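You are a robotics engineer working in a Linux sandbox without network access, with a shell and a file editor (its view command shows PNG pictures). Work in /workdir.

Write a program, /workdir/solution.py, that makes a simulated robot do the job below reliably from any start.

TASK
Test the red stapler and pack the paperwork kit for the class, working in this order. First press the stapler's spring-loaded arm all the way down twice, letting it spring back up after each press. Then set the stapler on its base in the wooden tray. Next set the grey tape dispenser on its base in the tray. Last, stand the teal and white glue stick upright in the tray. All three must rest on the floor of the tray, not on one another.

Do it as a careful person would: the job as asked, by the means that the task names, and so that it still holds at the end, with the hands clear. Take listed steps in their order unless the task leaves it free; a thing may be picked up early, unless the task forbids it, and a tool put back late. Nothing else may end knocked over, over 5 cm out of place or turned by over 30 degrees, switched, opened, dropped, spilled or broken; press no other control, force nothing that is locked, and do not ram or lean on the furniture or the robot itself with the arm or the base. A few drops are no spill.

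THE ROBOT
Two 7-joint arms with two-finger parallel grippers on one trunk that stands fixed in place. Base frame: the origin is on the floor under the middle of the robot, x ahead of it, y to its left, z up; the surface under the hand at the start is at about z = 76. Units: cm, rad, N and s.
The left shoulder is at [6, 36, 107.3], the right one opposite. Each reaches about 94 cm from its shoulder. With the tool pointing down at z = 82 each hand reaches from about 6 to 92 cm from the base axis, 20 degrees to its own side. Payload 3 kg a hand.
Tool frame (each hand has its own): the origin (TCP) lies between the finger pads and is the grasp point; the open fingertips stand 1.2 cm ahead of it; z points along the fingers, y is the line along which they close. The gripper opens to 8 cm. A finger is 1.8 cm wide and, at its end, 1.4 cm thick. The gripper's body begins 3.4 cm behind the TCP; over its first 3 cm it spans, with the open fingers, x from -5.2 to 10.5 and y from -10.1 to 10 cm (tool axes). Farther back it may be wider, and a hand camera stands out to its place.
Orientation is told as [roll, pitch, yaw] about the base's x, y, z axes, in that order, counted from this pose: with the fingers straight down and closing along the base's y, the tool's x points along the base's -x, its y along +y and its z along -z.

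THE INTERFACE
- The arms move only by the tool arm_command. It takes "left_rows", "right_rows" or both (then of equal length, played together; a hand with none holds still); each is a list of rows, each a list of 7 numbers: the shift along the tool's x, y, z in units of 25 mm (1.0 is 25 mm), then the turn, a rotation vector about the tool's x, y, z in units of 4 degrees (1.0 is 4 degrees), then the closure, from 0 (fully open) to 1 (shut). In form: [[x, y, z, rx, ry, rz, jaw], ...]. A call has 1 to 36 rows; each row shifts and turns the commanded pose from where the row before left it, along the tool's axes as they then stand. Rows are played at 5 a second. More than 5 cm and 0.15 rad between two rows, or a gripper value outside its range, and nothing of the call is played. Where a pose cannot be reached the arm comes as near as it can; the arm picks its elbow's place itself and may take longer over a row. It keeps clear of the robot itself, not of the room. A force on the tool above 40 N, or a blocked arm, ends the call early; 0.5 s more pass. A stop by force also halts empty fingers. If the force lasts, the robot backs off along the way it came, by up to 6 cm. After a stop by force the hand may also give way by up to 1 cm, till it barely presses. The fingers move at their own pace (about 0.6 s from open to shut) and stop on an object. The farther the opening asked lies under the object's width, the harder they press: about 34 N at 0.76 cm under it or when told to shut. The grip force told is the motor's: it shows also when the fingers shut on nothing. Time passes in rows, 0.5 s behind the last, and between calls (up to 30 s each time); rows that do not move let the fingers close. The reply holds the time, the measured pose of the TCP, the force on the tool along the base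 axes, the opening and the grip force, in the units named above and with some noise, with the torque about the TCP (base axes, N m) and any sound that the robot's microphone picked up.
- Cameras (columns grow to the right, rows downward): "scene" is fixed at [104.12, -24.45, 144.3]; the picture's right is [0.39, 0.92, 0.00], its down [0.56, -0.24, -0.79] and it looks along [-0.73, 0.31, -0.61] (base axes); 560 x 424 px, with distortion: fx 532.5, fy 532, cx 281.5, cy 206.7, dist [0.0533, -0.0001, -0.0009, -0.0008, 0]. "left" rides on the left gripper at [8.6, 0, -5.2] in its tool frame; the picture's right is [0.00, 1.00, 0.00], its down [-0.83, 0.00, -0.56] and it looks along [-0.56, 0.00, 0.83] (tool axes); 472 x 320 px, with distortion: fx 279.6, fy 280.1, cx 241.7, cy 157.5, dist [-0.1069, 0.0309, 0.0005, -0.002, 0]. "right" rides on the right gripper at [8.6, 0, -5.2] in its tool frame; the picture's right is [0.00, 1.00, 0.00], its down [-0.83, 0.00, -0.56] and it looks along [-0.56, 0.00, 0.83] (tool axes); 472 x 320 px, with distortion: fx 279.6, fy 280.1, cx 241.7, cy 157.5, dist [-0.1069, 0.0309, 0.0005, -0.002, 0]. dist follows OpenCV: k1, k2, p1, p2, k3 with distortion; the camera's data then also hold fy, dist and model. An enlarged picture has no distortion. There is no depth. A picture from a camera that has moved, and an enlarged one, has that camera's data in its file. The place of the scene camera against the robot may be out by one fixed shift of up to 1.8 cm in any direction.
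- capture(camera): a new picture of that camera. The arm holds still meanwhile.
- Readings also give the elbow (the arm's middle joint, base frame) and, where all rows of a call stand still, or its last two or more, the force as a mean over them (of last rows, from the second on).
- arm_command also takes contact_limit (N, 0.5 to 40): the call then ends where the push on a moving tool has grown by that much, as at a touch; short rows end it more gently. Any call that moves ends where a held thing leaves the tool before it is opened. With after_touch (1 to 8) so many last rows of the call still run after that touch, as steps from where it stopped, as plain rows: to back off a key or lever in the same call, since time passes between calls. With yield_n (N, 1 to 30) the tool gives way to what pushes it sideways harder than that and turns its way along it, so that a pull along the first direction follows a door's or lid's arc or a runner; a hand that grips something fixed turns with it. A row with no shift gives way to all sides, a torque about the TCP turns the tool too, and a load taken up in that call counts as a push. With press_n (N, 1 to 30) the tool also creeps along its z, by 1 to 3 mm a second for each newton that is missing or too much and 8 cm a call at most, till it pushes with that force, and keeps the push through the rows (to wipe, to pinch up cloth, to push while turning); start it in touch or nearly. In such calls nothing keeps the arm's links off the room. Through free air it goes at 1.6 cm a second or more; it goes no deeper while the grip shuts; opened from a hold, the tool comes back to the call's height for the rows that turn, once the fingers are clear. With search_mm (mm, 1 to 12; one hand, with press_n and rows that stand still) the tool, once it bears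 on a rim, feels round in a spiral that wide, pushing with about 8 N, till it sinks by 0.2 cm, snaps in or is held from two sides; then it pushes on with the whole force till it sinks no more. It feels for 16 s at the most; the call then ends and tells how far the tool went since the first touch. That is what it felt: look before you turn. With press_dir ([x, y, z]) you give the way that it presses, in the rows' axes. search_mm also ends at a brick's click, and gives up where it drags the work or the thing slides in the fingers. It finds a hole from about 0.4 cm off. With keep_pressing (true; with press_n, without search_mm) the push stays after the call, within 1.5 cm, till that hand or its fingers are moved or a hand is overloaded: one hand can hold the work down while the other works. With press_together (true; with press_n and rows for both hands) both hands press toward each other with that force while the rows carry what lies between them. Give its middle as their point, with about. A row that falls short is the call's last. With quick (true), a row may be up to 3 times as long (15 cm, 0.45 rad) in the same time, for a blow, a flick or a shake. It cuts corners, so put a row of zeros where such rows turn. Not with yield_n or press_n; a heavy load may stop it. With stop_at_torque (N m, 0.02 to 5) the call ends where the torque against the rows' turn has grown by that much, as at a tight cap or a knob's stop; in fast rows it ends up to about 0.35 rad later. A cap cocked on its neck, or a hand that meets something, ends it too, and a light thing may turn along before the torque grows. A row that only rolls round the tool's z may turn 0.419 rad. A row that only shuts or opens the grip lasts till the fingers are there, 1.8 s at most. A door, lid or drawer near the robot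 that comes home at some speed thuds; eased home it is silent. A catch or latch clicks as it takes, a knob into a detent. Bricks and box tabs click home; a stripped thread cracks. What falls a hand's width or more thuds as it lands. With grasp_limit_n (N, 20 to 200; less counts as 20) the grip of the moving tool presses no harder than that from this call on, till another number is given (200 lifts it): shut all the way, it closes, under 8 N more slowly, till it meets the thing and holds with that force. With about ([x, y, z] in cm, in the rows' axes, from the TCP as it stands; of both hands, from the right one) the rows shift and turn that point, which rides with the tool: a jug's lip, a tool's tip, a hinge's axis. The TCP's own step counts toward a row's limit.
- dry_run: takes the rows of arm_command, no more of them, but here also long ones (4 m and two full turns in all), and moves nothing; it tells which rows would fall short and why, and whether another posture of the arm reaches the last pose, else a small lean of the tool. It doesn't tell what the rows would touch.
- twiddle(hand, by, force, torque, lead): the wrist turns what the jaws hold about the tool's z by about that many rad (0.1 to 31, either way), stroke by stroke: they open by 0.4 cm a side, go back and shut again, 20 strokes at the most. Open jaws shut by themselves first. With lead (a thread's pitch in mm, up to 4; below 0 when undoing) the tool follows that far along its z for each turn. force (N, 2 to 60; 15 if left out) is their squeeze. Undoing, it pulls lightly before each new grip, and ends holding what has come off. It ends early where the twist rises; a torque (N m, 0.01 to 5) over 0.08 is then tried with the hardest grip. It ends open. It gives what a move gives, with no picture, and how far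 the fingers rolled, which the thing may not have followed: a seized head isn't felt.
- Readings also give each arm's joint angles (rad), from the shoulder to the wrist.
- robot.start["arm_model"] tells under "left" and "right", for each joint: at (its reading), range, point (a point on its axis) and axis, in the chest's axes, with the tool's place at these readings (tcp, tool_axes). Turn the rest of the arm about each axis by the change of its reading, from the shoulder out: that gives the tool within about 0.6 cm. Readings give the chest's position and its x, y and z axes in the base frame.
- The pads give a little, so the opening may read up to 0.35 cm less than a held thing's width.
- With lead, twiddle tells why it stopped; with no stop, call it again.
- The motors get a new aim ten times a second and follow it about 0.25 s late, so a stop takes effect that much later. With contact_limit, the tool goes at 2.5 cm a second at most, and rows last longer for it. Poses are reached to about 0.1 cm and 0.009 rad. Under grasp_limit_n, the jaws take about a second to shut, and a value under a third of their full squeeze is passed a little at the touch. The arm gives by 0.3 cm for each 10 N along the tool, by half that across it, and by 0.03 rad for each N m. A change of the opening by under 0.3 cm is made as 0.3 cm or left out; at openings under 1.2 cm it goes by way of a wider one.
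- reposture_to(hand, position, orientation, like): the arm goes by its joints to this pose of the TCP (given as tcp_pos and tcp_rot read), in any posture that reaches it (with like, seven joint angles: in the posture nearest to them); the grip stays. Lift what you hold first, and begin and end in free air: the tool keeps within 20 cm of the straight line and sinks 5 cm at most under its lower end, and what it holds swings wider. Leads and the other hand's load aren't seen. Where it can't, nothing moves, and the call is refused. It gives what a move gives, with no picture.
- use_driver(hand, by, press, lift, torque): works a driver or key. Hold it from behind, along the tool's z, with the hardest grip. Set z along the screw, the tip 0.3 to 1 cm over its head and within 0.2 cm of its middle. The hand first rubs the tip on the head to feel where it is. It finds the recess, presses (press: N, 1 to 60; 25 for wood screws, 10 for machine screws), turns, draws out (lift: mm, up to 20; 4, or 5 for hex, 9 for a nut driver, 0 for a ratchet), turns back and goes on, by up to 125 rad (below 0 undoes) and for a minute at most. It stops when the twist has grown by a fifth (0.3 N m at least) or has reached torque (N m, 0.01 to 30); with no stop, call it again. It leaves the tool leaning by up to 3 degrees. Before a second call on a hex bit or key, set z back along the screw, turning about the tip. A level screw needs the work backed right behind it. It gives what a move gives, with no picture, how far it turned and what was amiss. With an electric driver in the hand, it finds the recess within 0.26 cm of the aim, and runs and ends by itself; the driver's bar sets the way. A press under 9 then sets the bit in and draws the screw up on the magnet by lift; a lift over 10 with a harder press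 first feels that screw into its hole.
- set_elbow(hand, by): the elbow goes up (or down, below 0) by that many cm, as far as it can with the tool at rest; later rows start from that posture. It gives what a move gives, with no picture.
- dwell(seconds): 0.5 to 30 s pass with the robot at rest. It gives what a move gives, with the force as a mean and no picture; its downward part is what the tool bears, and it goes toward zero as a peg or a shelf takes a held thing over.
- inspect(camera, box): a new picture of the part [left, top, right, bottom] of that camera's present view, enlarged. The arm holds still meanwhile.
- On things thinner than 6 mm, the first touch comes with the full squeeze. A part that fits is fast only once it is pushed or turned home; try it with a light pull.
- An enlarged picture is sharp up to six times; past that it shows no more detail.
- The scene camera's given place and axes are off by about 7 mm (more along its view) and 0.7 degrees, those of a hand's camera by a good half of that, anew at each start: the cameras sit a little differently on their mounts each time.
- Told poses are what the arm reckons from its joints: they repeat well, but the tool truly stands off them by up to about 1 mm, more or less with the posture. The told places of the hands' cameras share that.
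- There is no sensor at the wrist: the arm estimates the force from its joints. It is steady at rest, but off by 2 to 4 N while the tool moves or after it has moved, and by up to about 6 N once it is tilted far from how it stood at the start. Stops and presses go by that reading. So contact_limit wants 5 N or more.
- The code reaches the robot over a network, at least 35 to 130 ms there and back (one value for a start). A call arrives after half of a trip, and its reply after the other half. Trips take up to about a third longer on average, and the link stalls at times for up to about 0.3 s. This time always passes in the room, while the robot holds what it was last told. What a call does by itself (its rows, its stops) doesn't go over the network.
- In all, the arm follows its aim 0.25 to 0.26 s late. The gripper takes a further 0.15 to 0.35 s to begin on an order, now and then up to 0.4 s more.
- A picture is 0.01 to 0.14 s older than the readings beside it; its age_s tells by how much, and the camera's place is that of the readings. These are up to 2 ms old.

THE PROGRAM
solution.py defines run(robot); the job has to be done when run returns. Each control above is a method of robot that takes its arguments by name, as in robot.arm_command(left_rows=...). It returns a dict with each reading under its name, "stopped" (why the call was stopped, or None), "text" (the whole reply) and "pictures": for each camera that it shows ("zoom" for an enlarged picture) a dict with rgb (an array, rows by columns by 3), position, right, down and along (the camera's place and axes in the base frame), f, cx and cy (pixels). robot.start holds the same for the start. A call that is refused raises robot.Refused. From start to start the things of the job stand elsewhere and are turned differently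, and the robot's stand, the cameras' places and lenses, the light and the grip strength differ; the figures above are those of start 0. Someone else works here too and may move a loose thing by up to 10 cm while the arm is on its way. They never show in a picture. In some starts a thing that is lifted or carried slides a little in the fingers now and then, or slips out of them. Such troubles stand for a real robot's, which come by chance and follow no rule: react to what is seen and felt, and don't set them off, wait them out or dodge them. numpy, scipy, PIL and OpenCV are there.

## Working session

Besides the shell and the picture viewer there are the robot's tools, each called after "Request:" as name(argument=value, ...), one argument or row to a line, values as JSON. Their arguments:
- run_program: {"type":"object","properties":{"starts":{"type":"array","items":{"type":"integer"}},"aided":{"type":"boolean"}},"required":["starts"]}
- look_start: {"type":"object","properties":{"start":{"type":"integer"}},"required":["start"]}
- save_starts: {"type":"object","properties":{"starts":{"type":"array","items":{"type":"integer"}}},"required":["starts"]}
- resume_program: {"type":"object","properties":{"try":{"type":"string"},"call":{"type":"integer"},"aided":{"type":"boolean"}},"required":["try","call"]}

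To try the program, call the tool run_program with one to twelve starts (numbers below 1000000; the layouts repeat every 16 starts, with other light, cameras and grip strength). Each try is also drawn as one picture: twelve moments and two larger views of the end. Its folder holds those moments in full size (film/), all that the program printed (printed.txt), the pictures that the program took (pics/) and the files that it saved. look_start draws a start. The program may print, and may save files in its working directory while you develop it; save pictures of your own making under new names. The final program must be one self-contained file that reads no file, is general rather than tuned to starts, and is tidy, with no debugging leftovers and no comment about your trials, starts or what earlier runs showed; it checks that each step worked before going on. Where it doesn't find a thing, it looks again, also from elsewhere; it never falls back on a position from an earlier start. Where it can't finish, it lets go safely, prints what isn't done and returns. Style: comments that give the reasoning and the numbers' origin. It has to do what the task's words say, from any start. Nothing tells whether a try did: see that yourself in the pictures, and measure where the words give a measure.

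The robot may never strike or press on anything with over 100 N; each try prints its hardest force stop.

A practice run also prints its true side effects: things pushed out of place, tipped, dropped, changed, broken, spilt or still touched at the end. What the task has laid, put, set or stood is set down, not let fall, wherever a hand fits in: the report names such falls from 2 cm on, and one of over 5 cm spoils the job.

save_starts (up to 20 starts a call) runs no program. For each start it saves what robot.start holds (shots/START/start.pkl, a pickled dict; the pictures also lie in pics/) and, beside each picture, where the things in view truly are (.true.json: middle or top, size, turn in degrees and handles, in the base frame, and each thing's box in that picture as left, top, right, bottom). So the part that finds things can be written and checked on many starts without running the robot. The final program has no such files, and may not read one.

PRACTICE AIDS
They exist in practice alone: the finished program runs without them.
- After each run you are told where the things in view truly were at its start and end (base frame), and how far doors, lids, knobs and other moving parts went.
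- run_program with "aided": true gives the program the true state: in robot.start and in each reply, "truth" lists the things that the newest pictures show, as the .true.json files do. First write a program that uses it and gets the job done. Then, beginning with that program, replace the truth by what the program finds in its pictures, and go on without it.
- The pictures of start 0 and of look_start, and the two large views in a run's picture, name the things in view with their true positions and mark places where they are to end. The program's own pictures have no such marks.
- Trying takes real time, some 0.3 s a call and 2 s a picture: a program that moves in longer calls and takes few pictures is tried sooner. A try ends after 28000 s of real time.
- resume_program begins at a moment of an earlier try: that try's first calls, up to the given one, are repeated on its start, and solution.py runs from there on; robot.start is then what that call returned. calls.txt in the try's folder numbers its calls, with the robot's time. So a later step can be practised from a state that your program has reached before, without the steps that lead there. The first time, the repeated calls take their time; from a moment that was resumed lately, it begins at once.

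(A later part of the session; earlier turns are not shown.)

```bash
cd /workdir && for d in runs/011_*; do echo == $d; grep -A8 "left the tool" $d/trace.txt | grep -E "locate" | cut -c1-130; grep -E "SLID|MOVED" $d/trace.txt | grep -v "tilt [01]\b" | cut -c1-130 | head -6; done; echo; grep -E "MOVED|TEXT|PRINT|locate st|feel True" runs/011_start12/trace.txt | cut -c1-190 | sed -n 5,50p
```

```text
== runs/011_start12
82 91.0   locate stapler 0.42 (3.00) [47.27 14.15 78.32] tilt 51 up [-0.15 -0.77  0.63] err [-0.57  0.03 -0.57] 5
92 99.4   locate stapler 0.52 (3.00) [47.16 13.68 77.89] tilt 59 up [-0.24 -0.82  0.52] err [-0.82 -0.53 -1.18] -4
102 107.8   locate tray 0.83 (2.64) [50.89  4.19 76.  ] tilt 0 up [0. 0. 1.] err [-0.01 -0.11  0.  ] -0
70 80.1 SLID stapler [1.   1.04 4.19] tilt 56 [76.2, 84.3] 4.35
71 81.5 MOVED stapler [48.3, 14.4, 80.3] -26.0 -> [47.6, 12.9, 79.9] -21.0 tilt 88
209 213.6 MOVED stapler [47.6, 12.9, 79.9] -21.0 -> [47.5, 11.7, 79.9] -13.0 tilt 91
211 215.8 MOVED stapler [47.5, 11.7, 79.9] -13.0 -> [47.5, 12.2, 79.9] -19.0 tilt 89
== runs/011_start13
82 94.2   locate stapler 0.90 (3.00) [57.72 26.45 76.  ] tilt 0 up [0. 0. 1.] err [-0.08 -0.25  0.  ] -0
92 104.2   locate tray 0.90 (2.76) [53.17 12.01 76.  ] tilt 0 up [0. 0. 1.] err [-0.03  0.01  0.  ] -0
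137 163.1   locate tape dispenser 0.75 (3.00) [58.36 -3.01 76.  ] tilt 0 up [0. 0. 1.] err [-0.04 -0.11  0.  ] 0
148 176.1   locate stapler 0.88 (3.00) [55.23 17.   76.6 ] tilt 0 up [0. 0. 1.] err [-0.07 -0.2  -0.  ] 0
148 176.1   locate tray 0.90 (2.51) [53.13 11.93 76.  ] tilt 0 up [0. 0. 1.] err [-0.07 -0.07  0.  ] 0
192 237.2   locate glue stick 0.92 (3.00) [63.26  2.47 76.  ] tilt 0 up [0. 0. 1.] err [-0.04 -0.13  0.05] 0
202 247.2   locate stapler 0.90 (3.00) [55.24 16.98 76.6 ] tilt 0 up [0. 0. 1.] err [-0.06 -0.22 -0.  ] 0
202 247.2   locate tape dispenser 0.57 (2.71) [56.39  8.47 76.6 ] tilt 0 up [0. 0. 1.] err [-0.21 -0.13 -0.  ] 0
== runs/011_start15
54 61.3   locate stapler 0.89 (3.00) [57.92 20.57 76.  ] tilt 0 up [0. 0. 1.] err [ 0.02 -0.03  0.  ] -1
64 70.8   locate tray 0.93 (2.92) [58.86  2.34 76.  ] tilt 0 up [0. 0. 1.] err [ 0.06 -0.16  0.  ] 0
113 130.7   locate tape dispenser 0.20 (0.50) [41.38 16.43 76.  ] tilt 0 up [0. 0. 1.] err [-17.02  25.83  -2.8 ] 29
124 144.3   locate tape dispenser 0.19 (1.16) [ 74.04 -29.67  76.  ] tilt 0 up [0. 0. 1.] err [ 15.64 -20.27  -2.8 ] -163
135 158.1   locate tape dispenser 0.15 (0.74) [53.82  3.46 76.6 ] tilt 0 up [0. 0. 1.] err [-4.58 12.86 -2.2 ] -147
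145 168.8   locate tape dispenser 0.58 (1.22) [59.88 -7.63 77.86] tilt 9 up [-0.15  0.04  0.99] err [ 0.94  1.92 -0.98] -4
155 177.3   locate tape dispenser 0.55 (3.00) [58.07 -9.23 78.84] tilt 4 up [ 0.06 -0.04  1.  ] err [-0.11  0.04  0.03] 1
211 242.1   locate glue stick 0.91 (3.00) [ 62.33 -15.75  76.  ] tilt 0 up [0. 0. 1.] err [-0.07  0.05  0.05] 0
222 256.2   locate stapler 0.82 (3.00) [54.96  6.11 76.6 ] tilt 0 up [0. 0. 1.] err [-0.04 -0.09 -0.  ] -1
222 256.2   locate tape dispenser 0.79 (3.00) [63.43  3.92 76.6 ] tilt 0 up [0. 0. 1.] err [ 0.13 -0.08 -0.  ] -1
== runs/011_start6
55 65.4   locate stapler 0.91 (3.00) [58.16 16.59 76.  ] tilt 0 up [0. 0. 1.] err [-0.04 -0.11  0.  ] 0
66 77.5   locate tray 0.94 (2.72) [55.07 -1.88 76.  ] tilt 0 up [0. 0. 1.] err [0.07 0.02 0.  ] 1
114 133.4   locate tape dispenser 0.73 (2.99) [ 53.98 -18.54  76.  ] tilt 0 up [0. 0. 1.] err [-0.02  0.06  0.  ] 1
124 143.7   locate stapler 0.88 (3.00) [59.53  1.36 76.6 ] tilt 0 up [0. 0. 1.] err [ 0.03 -0.04 -0.  ] 0
124 143.7   locate tray 0.94 (1.90) [55.07 -1.9  76.  ] tilt 0 up [0. 0. 1.] err [ 0.07 -0.    0.  ] 1
167 198.2   locate glue stick 0.96 (3.00) [68.65  3.71 76.  ] tilt 0 up [0. 0. 1.] err [-0.05 -0.09  0.05] 0
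178 211.6   locate stapler 0.90 (3.00) [59.55  1.36 76.6 ] tilt 0 up [0. 0. 1.] err [ 0.05 -0.04 -0.  ] 0
178 211.6   locate tape dispenser 0.75 (3.00) [56.16 -6.44 76.6 ] tilt 0 up [0. 0. 1.] err [-0.04  0.16 -0.  ] -0
== runs/011_start7
55 67.3   locate stapler 0.89 (3.00) [53.72 21.11 76.  ] tilt 0 up [0. 0. 1.] err [ 0.02 -0.09  0.  ] 1
65 77.0   locate tray 0.87 (2.75) [53.76  3.71 76.  ] tilt 0 up [0. 0. 1.] err [ 0.06 -0.19  0.  ] -0
141 166.8   locate tape dispenser 0.75 (2.50) [ 54.26 -10.1   76.  ] tilt 0 up [0. 0. 1.] err [0.26 0.   0.  ] -0
152 180.8   locate stapler 0.86 (3.00) [54.4   9.36 76.6 ] tilt 0 up [0. 0. 1.] err [ 0.    0.06 -0.  ] -1
152 180.8   locate tray 0.86 (2.31) [53.69  3.82 76.  ] tilt 0 up [0. 0. 1.] err [-0.01 -0.08  0.  ] 0
197 236.1   locate glue stick 0.91 (3.00) [ 60.36 -19.3   76.  ] tilt 0 up [0. 0. 1.] err [-0.14 -0.1   0.05] 0
208 248.2   locate stapler 0.90 (3.00) [54.43  9.27 76.6 ] tilt 0 up [0. 0. 1.] err [ 0.03 -0.03 -0.  ] -1
208 248.2   locate tape dispenser 0.74 (3.00) [57.59  1.21 76.6 ] tilt 0 up [0. 0. 1.] err [ 0.09 -0.29 -0.  ] 1
230 274.1   locate glue stick 0.88 (3.00) [ 60.25 -19.27  76.  ] tilt 0 up [0. 0. 1.] err [-0.05 -0.07  0.05] 0
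241 287.2   locate stapler 0.87 (3.00) [54.4   9.32 76.6 ] tilt 0 up [0. 0. 1.] err [ 0.    0.02 -0.  ] -1
241 287.2   locate tape dispenser 0.75 (3.00) [57.53  1.24 76.6 ] tilt 0 up [0. 0. 1.] err [ 0.03 -0.26 -0.  ] 0
253 306.6 SEEN-SLIDE [0.04 0.05 1.51] [-0.    0.24  0.  ] err [-0.13 -0.08  0.04] 0
== runs/011_start9
55 67.0   locate stapler 0.92 (3.00) [53.77 12.26 78.4 ] tilt 16 up [ 0.17 -0.21  0.96] err [-0.45 -0.17  0.14] 1
65 77.7   locate tray 0.97 (2.50) [59.74  2.94 76.  ] tilt 0 up [0. 0. 1.] err [ 0.14 -0.16  0.  ] 0
114 137.3   locate tape dispenser 0.45 (0.56) [43.57  5.82 76.  ] tilt 0 up [0. 0. 1.] err [-18.03  13.22  -2.6 ] -163
125 151.3   locate tape dispenser 0.03 (2.01) [ 63.92 -15.57  76.  ] tilt 0 up [0. 0. 1.] err [ 2.32 -8.17 -2.6 ] -80
135 160.1   locate tape dispenser 0.58 (2.79) [61.03 -8.25 78.78] tilt 15 up [0.11 0.23 0.97] err [-0.17 -0.01  0.06] 1
145 171.0   locate stapler 0.84 (3.00) [55.03  0.34 76.6 ] tilt 0 up [0. 0. 1.] err [-0.07 -0.16 -0.  ] -0
269 328.2   locate glue stick 0.92 (3.00) [68.95 18.67 76.  ] tilt 0 up [0. 0. 1.] err [ 0.05 -0.23  0.05] 0
279 337.8   locate stapler 0.84 (3.00) [55.    0.35 76.6 ] tilt 0 up [0. 0. 1.] err [-0.   -0.25 -0.  ] -1
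279 337.8   locate tape dispenser 0.81 (3.00) [63.66  0.03 76.6 ] tilt 0 up [0. 0. 1.] err [ 0.06 -0.17 -0.  ] -0
43 54.4 SLID stapler [4.02 0.19 4.55] tilt 13 [76.5, 83.1] 4.32
77 92.0 SLID stapler [0.11 0.15 2.58] tilt 5 [80.8, 85.4] 3.59
102 125.0 SLID tape dispenser [0.96 0.15 3.29] tilt 16 [76.6, 87.9] 6.6
240 290.3 SLID tape dispenser [-1.38 -0.07  0.49] tilt 3 [81.2, 88.9] 5.87

27 30.2   locate stapler 0.85 (3.00) [53.   31.62 76.  ] tilt 0 up [0. 0. 1.] err [-0.   -0.08  0.  ] 0
44 50.3 TEXT heard: thud
52 59.7 TEXT heard: thud
69 77.6 TEXT INJECT drop stapler 15.6 cm before [49.43 16.85 84.47]
70 80.1 PRINT Setback: the held thing left the tool (injected)
71 81.5 MOVED stapler [48.3, 14.4, 80.3] -26.0 -> [47.6, 12.9, 79.9] -21.0 tilt 88
82 91.0   locate stapler 0.42 (3.00) [47.27 14.15 78.32] tilt 51 up [-0.15 -0.77  0.63] err [-0.57  0.03 -0.57] 5
92 99.4   locate stapler 0.52 (3.00) [47.16 13.68 77.89] tilt 59 up [-0.24 -0.82  0.52] err [-0.82 -0.53 -1.18] -4
105 112.8 PRINT Setback: the stapler is not where it was
115 121.6   locate stapler 0.43 (3.00) [47.24 14.21 78.31] tilt 52 up [-0.15 -0.78  0.61] err [-0.6   0.07 -0.61] 5
125 129.9   locate stapler 0.44 (3.00) [47.16 14.54 79.18] tilt 77 up [-0.01 -0.97  0.23] err [-0.45  0.09 -0.36] -163
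135 140.0   locate stapler 0.25 (2.52) [46.74 11.04 76.6 ] tilt 0 up [0. 0. 1.] err [-0.86 -1.86 -1.7 ] 11
145 148.5   locate stapler 0.52 (3.00) [47.13 14.14 78.34] tilt 53 up [-0.17 -0.78  0.61] err [-0.74 -0.   -0.59] 3
158 161.2 PRINT Setback: the stapler is not where it was
168 169.2   locate stapler 0.40 (3.00) [47.22 14.13 78.22] tilt 49 up [-0.13 -0.74  0.66] err [-0.59  0.05 -0.62] 6
181 183.8 PRINT Setback: the stapler is not where it was
191 191.4   locate stapler 0.38 (3.00) [47.05 13.93 77.99] tilt 44 up [-0.11 -0.69  0.72] err [-0.72 -0.08 -0.77] 5
209 213.6 MOVED stapler [47.6, 12.9, 79.9] -21.0 -> [47.5, 11.7, 79.9] -13.0 tilt 91
209 213.6 TEXT heard: thud
210 214.6 PRINT Setback: the fingers did not close on the stapler
211 215.8 MOVED stapler [47.5, 11.7, 79.9] -13.0 -> [47.5, 12.2, 79.9] -19.0 tilt 89
222 226.7   locate stapler 0.23 (3.00) [46.6  10.57 76.6 ] tilt 0 up [0. 0. 1.] err [-0.9  -1.73 -1.7 ] 12
232 234.8   locate stapler 0.22 (3.00) [46.63 10.56 76.6 ] tilt 0 up [0. 0. 1.] err [-0.87 -1.74 -1.7 ] 12
242 243.9   locate stapler 0.61 (2.55) [47.08 13.14 77.51] tilt 65 up [-0.23 -0.88  0.42] err [-0.78 -0.56 -1.71] 0
255 259.1 PRINT Setback: the stapler is not where it was
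265 267.6   locate stapler 0.22 (3.00) [46.57 10.6  76.6 ] tilt 0 up [0. 0. 1.] err [-0.93 -1.7  -1.7 ] 12
275 275.6   locate stapler 0.22 (3.00) [46.61 10.58 76.6 ] tilt 0 up [0. 0. 1.] err [-0.89 -1.72 -1.7 ] 13
285 284.6   locate stapler 0.60 (2.74) [46.58 13.22 77.63] tilt 68 up [ 0.04 -0.93  0.37] err [-0.85 -0.56 -1.68] -165
298 301.2 PRINT Setback: the stapler is not where it was
300 303.5 TEXT left hand out of reach, approached as far as the arm can: row 2 (row 2: the arm is stretched; short by 2.3 cm and 0.0 rad)
301 304.4 TEXT left hand out of reach, approached as far as the arm can: row 1 (row 1: the arm is stretched; short by 2.2 cm and 0.0 rad)
301 304.4 PRINT Setback: the left hand fell short
303 306.2 TEXT left hand out of reach, approached as far as the arm can: row 1 (row 1: the arm is stretched; short by 2.7 cm and 0.0 rad)
304 307.0 TEXT left hand out of reach, approached as far as the arm can: row 1 (row 1: the arm is stretched; short by 2.6 cm and 0.0 rad)
```

View /workdir/runs/011_start12/film.png

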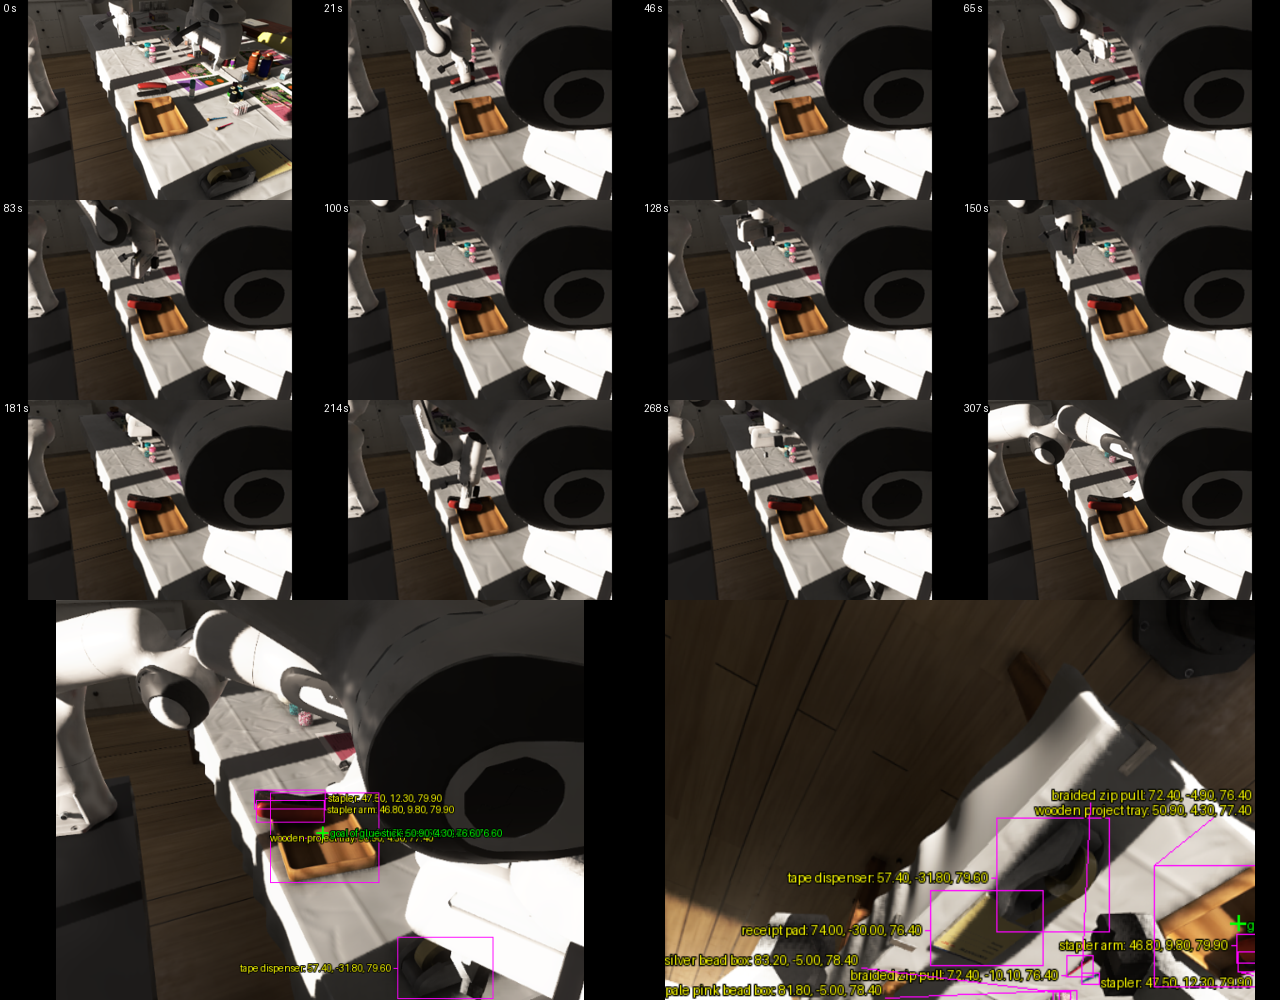

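```bash
cd /workdir && ls && wc -l src/*.py && cat build.py && cat src/a_head.py src/b_things.py src/c_view.py
```

```text
build.py
dev
old
pics
runs
shots
solution.py
src
start0
summ.py
   76 src/a_head.py
   76 src/b_things.py
  106 src/c_view.py
   86 src/d_mount.py
  198 src/e_find.py
  143 src/f_arms.py
  149 src/g_plan.py
  393 src/h_job.py
 1227 total
import glob,sys
parts=[open(f).read().strip('\n') for f in sorted(glob.glob('src/*.py'))]
s='\n\n\n'.join(parts)+'\n'
if 'dev' in sys.argv: s+=open('dev/tail.py').read()
for a in sys.argv[1:]:
    if a.endswith('.py'): s+=open(a).read()
open('solution.py','w').write(s); print(s.count('\n'),'lines')
"""Test the red stapler, then pack it, the tape dispenser and the glue stick into the wooden tray.

Each thing is found in the hand cameras' pictures by fitting the outline of its coloured part to that
colour's edges. Every step is looked at or felt before the next one begins. A step that went wrong
raises a Setback; the things are then looked for again and the step is planned anew.

Lengths are in cm and angles in rad, in the base frame unless said otherwise.
"""
import copy
import itertools
import math
from collections import namedtuple
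from dataclasses import dataclass

import cv2
import numpy as np
from scipy.optimize import least_squares
from scipy.spatial.transform import Rotation

# ---------------------------------------------------------------- geometry

TABLE = 76.0                                # height of the work top, from the robot's description
UP = np.array([0.0, 0.0, 1.0])
Pose = namedtuple("Pose", "p R")


def turn(vector):
    return cv2.Rodrigues(np.asarray(vector, float))[0]


def wrap(angle):
    return (angle + math.pi) % (2 * math.pi) - math.pi


def apply(pose, points):
    return pose.p + np.asarray(points, float) @ pose.R.T


def compose(a, b):
    return Pose(apply(a, b.p), a.R @ b.R)


def inverse(pose):
    return Pose(-pose.p @ pose.R, pose.R.T)


def standing(x, y, yaw, z=TABLE):
    return Pose(np.array([x, y, z], float), turn([0, 0, yaw]))


def heading(pose):
    return math.atan2(pose.R[1, 0], pose.R[0, 0])


def tilt(pose):
    return math.acos(np.clip(pose.R[2, 2], -1, 1))


def box(xs, ys, zs):
    return np.array(list(itertools.product(xs, ys, zs)), float)


def circle(radius, count=20):
    angles = (np.arange(count) + 0.5) * 2 * math.pi / count
    return radius * np.c_[np.cos(angles), np.sin(angles)]


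def extrude(profile, ys):
    return np.array([[x, y, z] for x, z in profile for y in ys])


def finger(opening, side):
    """One finger in the tool frame: 1.8 by 1.4 cm at its end, twice as thick where it joins the body."""
    tip = box((-0.9, 0.9), (opening / 2, opening / 2 + 1.4), (1.2,))
    root = box((-1.1, 1.1), (opening / 2, opening / 2 + 2.8), (-3.4,))
    return np.vstack([tip, root]) * [1, side, 1]
# ---------------------------------------------------------------- the things
# Their shapes are measured from the things themselves. A thing's frame has its origin in the middle of
# its foot, z up and x along its length.


@dataclass(eq=False)
class Thing:
    name: str
    size: tuple                             # length, width and height of the box that holds it
    colour: str
    coloured: list                          # convex parts that have this colour
    plain: list = ()                        # convex parts that may hide it
    grip: tuple = ()                        # where the TCP takes it
    width: float = 0.0                      # the opening of the fingers that hold it there

    def corners(self):
        length, width, height = self.size
        return box((-length / 2, length / 2), (-width / 2, width / 2), (0, height))


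# The stapler's red cover as rounded cross-sections (x, half width, underside, top), nose first. Its
# underside is arched, so it takes two convex parts. It is gripped over its middle, where it balances.
COVER = [[[x, side * across * half, low + up * (high - low)]
          for across, up in ((1, 0), (1, 0.35), (0.85, 0.7), (0.5, 0.93), (0, 1)) for side in (-1, 1)]
         for x, half, low, high in ((-6.8, 0.55, 4.4, 5.0), (-6.2, 1.55, 4.2, 5.9), (-5.0, 1.8, 4.2, 6.1),
                                    (-2.5, 1.8, 4.1, 6.15), (0.5, 1.8, 3.7, 5.75), (3.5, 1.8, 3.3, 5.2),
                                    (6.2, 1.75, 2.8, 4.6), (7.15, 1.4, 2.9, 3.95))]
STAPLER = Thing("stapler", (15.0, 3.8, 6.0), "red", [np.vstack(COVER[:4]), np.vstack(COVER[3:])],
                grip=(0.0, 0.0, 4.0), width=3.55)
HINGE = np.array([5.9, 0.0, 2.4])           # the arm turns about this point ...
STROKE = math.radians(9)                    # ... by this much, which lays it level,
PRESS_AT, PRESSED_TOP = -4.5, 4.45          # and the cover near the nose then stands this high

# The dispenser is as grey as the cloth, so it is told by its yellow roll and the strip that runs to the
# cutter. Its side walls are gripped near the heavy roll, as low as the gripper's body allows.
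WALL = [(-4.0, 0.0), (-4.0, 3.1), (2.8, 4.9), (7.0, 3.3), (7.4, 0.0)]
AXLE = np.array([2.8, 4.0])
DISPENSER = Thing("tape dispenser", (15.0, 5.8, 7.2), "tape",
                  [extrude(AXLE + circle(3.05, 32), (-1.05, 1.05)), extrude([(-6.6, 5.55), (2.3, 7.0)], (-1.05, 1.05))],
                  [extrude(profile, side * np.array(ys)) for side in (-1, 1)
                   for profile, ys in ((WALL, (1.7, 2.8)), (AXLE + circle(1.4, 12), (1.05, 2.1)))],
                  grip=(1.2, 0.0, 4.15), width=5.8)

# The glue stick is told by its teal cap and gripped 2.4 cm under its top, which leaves 1 cm to the body.
CAP, BARREL = (np.array([[x, y, z] for radius, z in rings for x, y in circle(radius)])
               for rings in (((1.17, 5.85), (1.17, 9.3), (1.0, 9.6)), ((1.13, 0.0), (1.13, 5.85))))
GLUE = Thing("glue stick", (2.4, 2.4, 9.7), "teal", [CAP], [BARREL], grip=(0.0, 0.0, 7.3), width=2.4)
LYING = Pose((TABLE + 1.17) * UP, turn([0, math.pi / 2, 0]))        # fallen over, with the cap toward x

TRAY = Thing("tray", (24.0, 17.0, 2.8), "wood",
             [np.array([[*(corner + np.sign(corner) * [x - 1.2, y - 1.2]), z]
                        for x, y, z in ((12.0, 8.55, 2.5), (11.9, 8.4, 0.1)) for corner in circle(1.2, 16)])])
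BOARD = 0.6                                 # thickness of the tray's floor and walls
FLOOR = TABLE + BOARD
INSIDE = np.array(TRAY.size[:2]) / 2 - BOARD
KIT = (STAPLER, DISPENSER, GLUE)


def displacement(thing, a, b):
    """How far the thing's farthest point lies between two poses; a glue stick's spin doesn't count."""
    points = np.outer((0, thing.size[2]), UP) if thing is GLUE else thing.corners()
    return np.linalg.norm(apply(a, points) - apply(b, points), axis=1).max()


def is_lying(pose):
    return tilt(pose) > 1.0


def within_walls(points, tray, slack):
    return (abs(apply(inverse(tray), points)[..., :2]) < INSIDE + slack).all()


def pressed_down(pose):
    """The pose in which the stapler's cover would show with the arm all the way down."""
    swing = turn([0, -STROKE, 0])
    return compose(pose, Pose(HINGE - swing @ HINGE, swing))
# ---------------------------------------------------------------- pictures
# Colours are told in the plane (log R/G, log G/B), where shade and exposure drop out. For each: its hue
# and the half width of its hue range (degrees), and how far from grey it counts in full.
COLOURS = {"red": (3, 14, 0.75), "tape": (82, 16, 0.3), "wood": (50, 15, 0.42), "teal": (182, 16, 0.6)}


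class View:
    """A hand camera's picture, freed of its lens distortion, with the place it was taken from."""

    def __init__(self, picture, hand, tool, opening):
        self.hand, self.tool, self.opening = hand, tool, opening
        rgb = np.ascontiguousarray(picture["rgb"])
        lens = np.array([[picture["f"], 0, picture["cx"]],
                         [0, picture.get("fy", picture["f"]), picture["cy"]], [0, 0, 1]])
        margin = 16                         # straightening pushes the corners out by about this many pixels
        self.lens = lens + [[0, 0, margin], [0, 0, margin], [0, 0, 0]]
        self.size = (rgb.shape[1] + 2 * margin, rgb.shape[0] + 2 * margin)
        distortion = np.array(picture.get("dist", [0.0] * 5), float)
        u, v = cv2.initUndistortRectifyMap(lens, distortion, None, self.lens, self.size, cv2.CV_32FC1)
        self.rgb = cv2.remap(rgb, u, v, cv2.INTER_LINEAR, borderMode=cv2.BORDER_REPLICATE).astype(np.float32)
        self.inside = ((u >= 0) & (u <= rgb.shape[1] - 1) & (v >= 0) & (v <= rgb.shape[0] - 1)).astype(np.uint8)
        axes = np.array([picture[key] for key in ("right", "down", "along")], float).T
        self.told = Pose(np.array(picture["position"], float), Rotation.from_matrix(axes).as_matrix())
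        self.maps = {}
        white = np.maximum(cv2.blur(self.rgb, (5, 5)).max(axis=(0, 1)), 215)    # it drifts with the exposure
        self.glare = (self.rgb > 0.96 * white)[..., :2].all(2).astype(np.uint8)
        self.remount(np.zeros(6))

    def camera(self, mount):
        """Where the camera is if it sits off its told place by `mount`: a shift and a turn in its own axes."""
        return compose(self.told, Pose(mount[:3], turn(mount[3:])))

    def remount(self, mount):
        self.position, self.axes = self.camera(mount)
        self.valid = self.inside.copy()
        # With the mount still unknown, the fingers may show some 20 pixels off their place.
        for side in (-1, 1):
            self.hide(apply(self.tool, finger(self.opening, side)), 8 if mount.any() else 25)

    def hide(self, points, margin):
        corners = cv2.convexHull(np.clip(self.project(points), -5000, 5000).astype(np.float32)).astype(np.int32)
        cv2.fillPoly(self.valid, [corners], 0)
        cv2.polylines(self.valid, [corners], True, 0, 2 * margin)

    def without(self, solids):
        """The same view with what these solids cover left out."""
        view = copy.copy(self)
        view.valid = self.valid.copy()
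        for points in solids:
            if ((points - self.position) @ self.axes[:, 2]).max() > 0:
                view.hide(points, 3)
        return view

    def colour(self, name):
        """For each pixel, from 0 to 1, how much it has that colour."""
        if not self.maps:
            smooth = cv2.GaussianBlur(self.rgb, (0, 0), 0.8)
            # The 8 keeps the grain of black pixels from looking colourful. The second term undoes the
            # camera's soft clipping near white, which would turn the hue.
            level = np.log(smooth + 8) - np.log(1 - (np.minimum(smooth, 250) / 256) ** 5) / 5
            chroma = level[..., :2] - level[..., 1:]
            # The cloth is grey, so the densest cluster near neutral is the cast of light and camera.
            usable = (smooth.max(2) < 245) & (smooth.min(2) > 25) & (self.valid > 0)
            samples, cast = chroma[usable][::9], np.zeros(2)
            for radius in (0.2, 0.14, 0.1, 0.08):
                near = samples[np.linalg.norm(samples - cast, axis=1) < radius]
                if len(near) > 100:
                    cast = np.median(near, axis=0)
            a, b = np.moveaxis(chroma - cast, 2, 0)
            # Sunlight and glints wash colours out, so less is asked of pixels near white.
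            washed = np.interp(smooth.min(2), (70, 190), (1.0, 0.45))
            for key, (hue, spread, full) in COLOURS.items():
                c, s = math.cos(math.radians(hue)), math.sin(math.radians(hue))
                tint, off = np.maximum(a * c + b * s, 0), abs(b * c - a * s)
                gate = 0.5 + (tint * math.tan(math.radians(spread)) + 0.01 - off) / (0.14 * tint + 0.01)
                amount = 1.4 * tint / (full * washed) - 0.4
                self.maps[key] = (np.clip(gate, 0, 1) * np.clip(amount, 0, 1)).astype(np.float32)
        return self.maps[name]

    def project(self, points, camera=None):
        position, axes = camera or (self.position, self.axes)
        q = (points - position) @ axes
        return q[..., :2] / np.maximum(q[..., 2:], 0.3) * np.diag(self.lens)[:2] + self.lens[:2, 2]

    def on_table(self, pixels, camera):
        rays = np.c_[pixels, np.ones(len(pixels))] @ np.linalg.inv(self.lens).T @ camera.R.T
        return camera.p + rays * ((TABLE - camera.p[2]) / rays[:, 2:])

    def from_above(self, image, z, corner, shape, cell):
        """The image laid on the level plane z (columns along x from `corner`, rows along y), and what is seen."""
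        plane = np.array([[cell, 0, corner[0]], [0, cell, corner[1]], [0, 0, z]]) - np.outer(self.position, UP)
        warp = self.lens @ self.axes.T @ plane
        flags = cv2.INTER_LINEAR | cv2.WARP_INVERSE_MAP
        seen = cv2.warpPerspective(self.valid.astype(np.float32), warp, shape, flags=flags) > 0.99
        seen &= warp[2, 0] * np.arange(shape[0]) + warp[2, 1] * np.arange(shape[1])[:, None] + warp[2, 2] > 1
        return cv2.warpPerspective(image, warp, shape, flags=flags), seen


def sample(image, pixels):
    pixels = pixels.astype(np.float32)
    return cv2.remap(image, pixels[..., 0], pixels[..., 1], cv2.INTER_LINEAR)


def vertex(before, peak, after):
    """Where the parabola through three samples has its top, in samples from the middle one."""
    return np.clip(0.5 * (after - before) / np.maximum(2 * peak - before - after, 1e-9), -0.5, 0.5)
```

```bash
cd /workdir && cat src/d_mount.py src/e_find.py
```

```text
# ---------------------------------------------------------------- the cameras' mounts
# The told place of a hand camera is off by some 4 mm and 0.4 degrees, too much for a dispenser that has
# 1.1 cm of room between the fingers. The error follows from two facts: a spot on the table is the same
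# spot in every view, and the fingers are where the tool is.

PAD_CORNER = np.array([0.9, 0.97, -0.43])   # where a dark pad meets its white finger, from the pad's middle


def table_matches(views):
    """Patches of the table top that two views both show, as (view, pixels, other view, its pixels)."""
    corner, cell, shape = np.array([35.0, -55.0]), 0.15, (470, 730)
    half, reach = 10, 14                    # in cells: a patch is 3 cm wide and is sought 2 cm around
    far = half + reach
    flat = []
    for view in views:
        grey, seen = view.from_above(np.log(view.rgb.mean(2) + 12), TABLE, corner, shape, cell)
        detail = cv2.GaussianBlur(grey, (0, 0), 1.0) - cv2.GaussianBlur(grey, (0, 0), 4.0)
        seen = cv2.erode(seen.astype(np.uint8), np.ones((2 * half + 9,) * 2, np.uint8), borderValue=0)
        seen[:far] = seen[-far:] = seen[:, :far] = seen[:, -far:] = 0
        flat.append((detail, seen))
    matches = []
    for i, j in itertools.combinations(range(len(views)), 2):
        (a, seen_a), (b, seen_b) = flat[i], flat[j]
        spots = cv2.goodFeaturesToTrack(a, 150, 0.001, 9, mask=seen_a & seen_b, blockSize=9)
        pairs = []
        for x, y in ([] if spots is None else spots.reshape(-1, 2).astype(int)):
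            score = cv2.matchTemplate(b[y - far:y + far + 1, x - far:x + far + 1],
                                      a[y - half:y + half + 1, x - half:x + half + 1], cv2.TM_CCOEFF_NORMED)
            _, best, _, (u, v) = cv2.minMaxLoc(score)
            if best > 0.7 and 0 < u < 2 * reach and 0 < v < 2 * reach:
                du, dv = vertex(*score[v, u - 1:u + 2]), vertex(*score[v - 1:v + 2, u])
                pairs.append([[x, y], [x + u - reach + du, y + v - reach + dv]])
        if pairs:
            points = np.dstack([corner + cell * np.array(pairs), np.full((len(pairs), 2), TABLE)])
            matches.append((views[i], views[i].project(points[:, 0]), views[j], views[j].project(points[:, 1])))
    return matches


def pad_corners(views):
    """Where one hand's camera shows the corner of each pad, as (view, point, pixel)."""
    view, cell = views[0], 0.03
    # The fingers stand still in the picture, so the mean of the views blurs only what is behind them.
    level = np.mean([np.log(each.rgb.mean(2) + 8) for each in views], axis=0).astype(np.float32)
    # The pattern is a step from dark to bright along the two edges that meet there: one upright, one slanted.
    out, down = np.meshgrid(*[np.arange(-50, 51) * cell] * 2)
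    slant = (down + out) / math.sqrt(2)
    pattern = (np.sign(out) * (abs(out) < 0.2) * (down < -0.1) * (down > -1.35)
               + np.sign(slant.round(6)) * (abs(slant) < 0.2) * (down - out > 0.15) * (down - out < 1.5))
    out, down = np.meshgrid(*[np.arange(-90, 91) * cell] * 2)
    found = []
    for side in (-1, 1):
        corner = (PAD_CORNER + [0, view.opening / 2, 0]) * [1, side, 1]
        pixels = view.project(apply(view.tool, corner + np.dstack([0 * out, side * out, -down])))
        face = sample(level, np.clip(pixels, 0, np.array(view.size) - 1))
        score = cv2.matchTemplate(face, (pattern - pattern.mean()).astype(np.float32), cv2.TM_CCORR)
        _, best, _, (u, v) = cv2.minMaxLoc(score / (pattern > 0).sum())
        if best > 0.4:                      # white against black gives about 1
            found.append((view, apply(view.tool, corner), pixels[v + 50, u + 50]))
    return found


def calibrate(views):
    """The mount of each hand's camera, from views of the table taken with the fingers open."""
    own = {hand: [view for view in views if view.hand == hand] for hand in ("left", "right")}
    matches, corners = table_matches(views), pad_corners(own["left"]) + pad_corners(own["right"])
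    spread = np.tile([0.3] * 3 + [0.006] * 3, 2)        # the stated errors, for each axis

    def mounts(x):
        return dict(zip(own, (x * spread).reshape(2, 6)))

    def gaps(x):
        mount = mounts(x)
        table = [a.on_table(in_a, a.camera(mount[a.hand])) - b.on_table(in_b, b.camera(mount[b.hand]))
                 for a, in_a, b, in_b in matches]
        pads = [(view.project(point, view.camera(mount[view.hand])) - pixel) * 0.03     # cm per pixel there
                for view, point, pixel in corners]
        return np.vstack([gap[:, :2] for gap in table] + pads + [np.zeros((0, 2))])

    x = np.zeros(12)
    noise = np.full((len(gaps(x)), 1), 0.3)
    noise[len(noise) - len(corners):] = 0.025
    # The shrinking scale weeds out patches that lie above or below the table, and shadows that have moved.
    for scale in (1.0, 0.6, 0.4, 0.25, 0.15, 0.1, 0.1, 0.1):
        weight = 1 / (1 + (gaps(x) ** 2).sum(1, keepdims=True) / scale ** 2) / noise
        x = least_squares(lambda y: np.r_[(gaps(y) * weight).ravel(), y], x, max_nfev=3).x
    return mounts(x)
# ---------------------------------------------------------------- finding the things

# For points on a thing's outline: the way each must move to go outward in the picture, how far off the
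# colour's edge is, how sharp that edge is, how much colour lies beyond, the size of a pixel there, and
# the share of the whole outline that the point stands for.
Edges = namedtuple("Edges", "points pull gap strength spill pixel share")
Sighting = namedtuple("Sighting", "score shown pose")
NOTHING = Sighting(0.0, 0.0, None)

# The ways in which a fit may move a thing, as rows of shift and turn, each as large as is to be expected.
FREE = np.diag([2.0, 2.0, 1.5, 0.25, 0.25, 0.3])
SLIDING = FREE[[0, 1, 5]]


def hull(view, points):
    """The corners of a convex part's outline in a view, as 3-D points in order."""
    return points[cv2.convexHull(view.project(points).astype(np.float32), returnPoints=False).ravel()]


def silhouette(view, thing, pose):
    """The pixels in which the thing's colour should show: its parts painted from far to near."""
    mask = np.zeros(view.valid.shape, np.uint8)
    parts = [(apply(pose, part), 1) for part in thing.coloured] + [(apply(pose, part), 0) for part in thing.plain]
    for points, value in sorted(parts, key=lambda part: -np.linalg.norm(part[0].mean(0) - view.position)):
        corners = np.clip(view.project(hull(view, points)), -5000, 5000)
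        cv2.fillConvexPoly(mask, (corners * 16).round().astype(np.int32), value, cv2.LINE_8, 4)
    return mask


def outline(view, parts, pose):
    """Points at most 4 mm apart round the parts, and the outward normal of each in the picture."""
    points, normals = [], []
    for part in parts:
        corners = hull(view, apply(pose, part))
        sides = np.roll(corners, -1, 0) - corners
        pixels = view.project(corners)
        steps = np.roll(pixels, -1, 0) - pixels
        lengths = np.linalg.norm(sides, axis=1) + 1e-9
        ends = np.cumsum(lengths)
        at = np.arange(0, ends[-1], min(0.4, ends[-1] / 80))
        k = np.searchsorted(ends, at)
        points.append(corners[k] + sides[k] * (1 - (ends[k] - at) / lengths[k])[:, None])
        normals.append(np.c_[steps[k, 1], -steps[k, 0]] / (np.linalg.norm(steps[k], axis=1, keepdims=True) + 1e-9))
    return np.vstack(points), np.vstack(normals)


def view_edges(view, thing, pose, reach):
    """Seeks the colour's edge within `reach` cm to either side of each visible point of the outline."""
    points, normals = outline(view, thing.coloured, pose)
    at = view.project(points)
    across = at[:, None] + normals[:, None] * np.array([[-2.0], [2.0]])
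    inner, outer = sample(silhouette(view, thing, pose), across).T
    covered = (inner == outer) & (sample(view.inside, across).min(1) > 0)       # by another of its parts

    pixel = np.maximum((points - view.position) @ view.axes[:, 2], 1.0) / view.lens[0, 0]
    step = np.maximum(reach / pixel / 8, 0.6)
    line = at[:, None] + (normals * step[:, None])[:, None] * np.arange(-12, 13)[:, None]
    value, valid = sample(view.colour(thing.colour), line), sample(view.valid, line)
    windows = np.lib.stride_tricks.sliding_window_view
    usable = windows(valid, 7, axis=1).min(2)
    drop = windows(value, 7, axis=1) @ np.array([0.2, 0.4, 0.4, 0.0, -0.4, -0.4, -0.2]) * usable
    k = 1 + np.argmax(drop[:, 1:-1] * (1 - 0.4 * np.linspace(-1, 1, 17) ** 2), axis=1)    # near edges first
    before, peak, after = (drop[np.arange(len(k)), k + shift] for shift in (-1, 0, 1))

    slant = ((at - view.lens[:2, 2]) / view.lens[0, 0] * normals).sum(1)
    found = Edges(points, np.c_[normals, -slant] @ view.axes.T, (k - 9 + vertex(before, peak, after)) * step * pixel,
                  np.clip((peak - 0.15) / 0.4, 0, 1), (value * valid)[:, -6:].mean(1), pixel,
                  np.full(len(k), 1 / max((~covered).sum(), 1)))
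    telling = (inner > outer) & (usable[:, 9] > 0)
    if thing is DISPENSER:                  # in the sun, the pale tape glares white
        telling &= (sample(view.glare, line[:, 4:11]).max(1) == 0) | (value[:, 4:11].min(1) > 0.3)
    if thing is TRAY:                       # the room's floor has its colour and shows behind the robot's side
        telling &= (found.spill < 0.5) | (found.pull[:, 0] > -0.3)
    return Edges(*(column[telling] for column in found))


def edges(views, thing, pose, reach):
    return Edges(*map(np.concatenate, zip(*(view_edges(view, thing, pose, reach) for view in views))))


def judge(views, thing, pose):
    """How well the views bear the pose out (1 is perfect), and how many whole outlines' worth they show."""
    found = edges(views, thing, pose, 0.8)
    if len(found.gap) < 8:
        return Sighting(0.0, 0.0, pose)
    value = found.strength * np.exp(-0.5 * (found.gap / np.hypot(0.2, 1.8 * found.pixel)) ** 2)
    if thing is not TRAY:
        value -= found.spill
    weight = 1 / np.maximum(found.pixel, 0.05)
    # The short ends must count as much as the long sides, or a thing shifted lengthwise would pass.
    side = np.round((np.arctan2(found.pull[:, 1], found.pull[:, 0]) - heading(pose)) / (math.pi / 2)) % 4
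    sides = [np.average(value[side == k], weights=weight[side == k]) for k in range(4) if (side == k).sum() >= 4]
    inside = np.concatenate([view.colour(thing.colour)[silhouette(view, thing, pose) * view.valid > view.glare]
                             for view in views])
    filled = min(1.0, (inside > 0.3).sum() / max(0.8 * len(inside), 1))         # a fifth may be lost to glints
    return Sighting(filled * min(np.average(value, weights=weight), np.mean(sides or [0.0])), found.share.sum(), pose)


def fit(views, thing, pose, freedom=SLIDING):
    """Moves the pose till the thing's outline lies on its colour's edges in all the views."""
    moved = np.zeros(len(freedom))
    for reach in (1.5, 1.5, 0.8, 0.8, 0.4, 0.4):
        found = edges(views, thing, pose, reach)
        rows = np.c_[found.pull, np.cross(found.points - pose.p, found.pull)] @ freedom.T
        noise = np.hypot(0.1, 1.5 * found.pixel)        # 1 mm in the shapes, 1.5 pixels in the pictures
        x = np.zeros(len(freedom))
        for soften in (3.0, 1.5, 1.0):
            miss = (found.gap - rows @ x) / (np.maximum(noise, reach / 4) * soften)
            weight = found.strength / (3 * noise * (1 + miss ** 2)) ** 2        # neighbours err together: 3
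            x = np.linalg.solve(rows.T @ (rows * weight[:, None]) + np.eye(len(x)),
                                rows.T @ (found.gap * weight) - moved)
        moved += x
        pose = Pose(pose.p + x @ freedom[:, :3], turn(x @ freedom[:, 3:]) @ pose.R)
    return judge(views, thing, pose)


def guesses(views, thing, rest):
    """Rough poses for a thing that rests like `rest`: where a patch of its colour has its size, from above."""
    points = apply(rest, np.vstack(thing.coloured))
    low, high = points.min(0), points.max(0)
    middle, (length, width, _) = (low + high) / 2, high - low
    corner, cell, shape = np.array([30.0, -75.0]), 0.5, (150, 300)              # all that the hands can reach
    layers = [view.from_above(view.colour(thing.colour), high[2] - 1.2, corner, shape, cell) for view in views]
    heat = sum(layer * seen for layer, seen in layers) / (sum(seen for _, seen in layers) + 0.3)
    radius = math.ceil((math.hypot(length, width) / 2 + 2) / cell)
    x, y = np.meshgrid(*[np.arange(-radius, radius + 1) * cell] * 2)
    is_round = abs(length - width) < 0.5
    yaws = np.radians([0] if is_round else range(0, 180, 10))
    scores = []
    for yaw in yaws:
        out = np.maximum(abs(x * math.cos(yaw) + y * math.sin(yaw)) - length / 2,
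                         abs(y * math.cos(yaw) - x * math.sin(yaw)) - width / 2)
        patch, band = out <= 0, (out > 0.5) & (out < 2)
        scores.append(cv2.filter2D(heat, -1, patch / patch.sum() - band / band.sum(), borderType=cv2.BORDER_CONSTANT))
    best, which = np.max(scores, axis=0), np.argmax(scores, axis=0)
    for _ in range(4):
        _, score, _, (u, v) = cv2.minMaxLoc(best)
        if score < 0.1:
            return
        cv2.circle(best, (u, v), round(max(4, 0.7 * width) / cell), 0, -1)
        for flip in (0,) if is_round or thing is TRAY else (0, math.pi):
            place = standing(*(corner + cell * np.array([u, v])), yaws[which[v, u]] + flip, 0.0)
            yield compose(place, Pose(rest.p - middle * [1, 1, 0], rest.R))


def barrel_contrast(views, pose):
    """How much brighter it is inside than outside the outline of the glue stick's white barrel."""
    steps = []
    for view in views:
        points, normals = outline(view, [BARREL], pose)
        across = view.project(points)[:, None] + normals[:, None] * np.array([[-3.0], [3.0]])
        inner, outer = sample(np.log(view.rgb.min(2) + 8), across).T
        steps += list(np.clip(inner - outer, -0.4, 0.4) * sample(view.valid, across).min(1))
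    return np.mean(steps)


def merit(sighting):
    """A lookalike at the rim of one picture must not beat a thing that several pictures show."""
    return sighting.score * min(sighting.shown / 1.5, 1.0)


def supported(pose, tray):
    """The pose on the table, or raised onto the tray's floor if it lies within the walls."""
    return Pose(pose.p + BOARD * UP * within_walls(pose.p, tray, 0.0), pose.R)


def locate(views, thing, poses):
    """The best sighting of a thing anywhere in the views, given the poses last known."""
    starts = list(guesses(views, thing, standing(0, 0, 0)))
    if thing in poses:
        starts.append(standing(*poses[thing].p[:2], heading(poses[thing])))
    if thing is TRAY:
        views = [view.without(points for points, _ in obstacles(poses, TRAY)) for view in views]
    else:
        starts = [supported(pose, poses[TRAY]) for pose in starts]
    sightings = sorted((fit(views, thing, pose) for pose in starts), key=merit, reverse=True)
    if thing is TRAY or thing not in poses or merit(sightings[0]) > 0.8:
        return sightings[0] if sightings else NOTHING
    return locate_fallen(views, thing, poses, sightings)


def locate_fallen(views, thing, poses, sightings):
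    """A thing that has slipped may lie on its side or rest askew on the tray's rim, not far from where it fell."""
    if thing is GLUE:
        starts = [supported(pose, poses[TRAY]) for pose in guesses(views, thing, LYING)
                  if np.linalg.norm(pose.p - poses[thing].p) < 35]
        sightings = sorted(sightings + [fit(views, thing, pose) for pose in starts], key=merit, reverse=True)
    best = sightings[0]
    starts = [Pose(each.pose.p + lift * UP, each.pose.R) for each in sightings[:3] for lift in (0.0, 1.8)]
    askew = max((fit(views, thing, fit(views, thing, pose, FREE).pose, FREE) for pose in starts), key=merit)
    # More freedom always fits a little better, so it has to fit clearly better.
    if merit(askew) > merit(best) + 0.13 and displacement(thing, askew.pose, best.pose) > 1.2:
        best = askew
    if thing is GLUE and is_lying(best.pose):
        # The cap looks alike from both ends, so the barrel must tell which way round it lies.
        reverse = compose(best.pose, Pose((CAP[:, 2].min() + CAP[:, 2].max()) * UP, turn([math.pi, 0, 0])))
        best = best._replace(pose=max((best.pose, reverse), key=lambda pose: barrel_contrast(views, pose)))
    return best
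```

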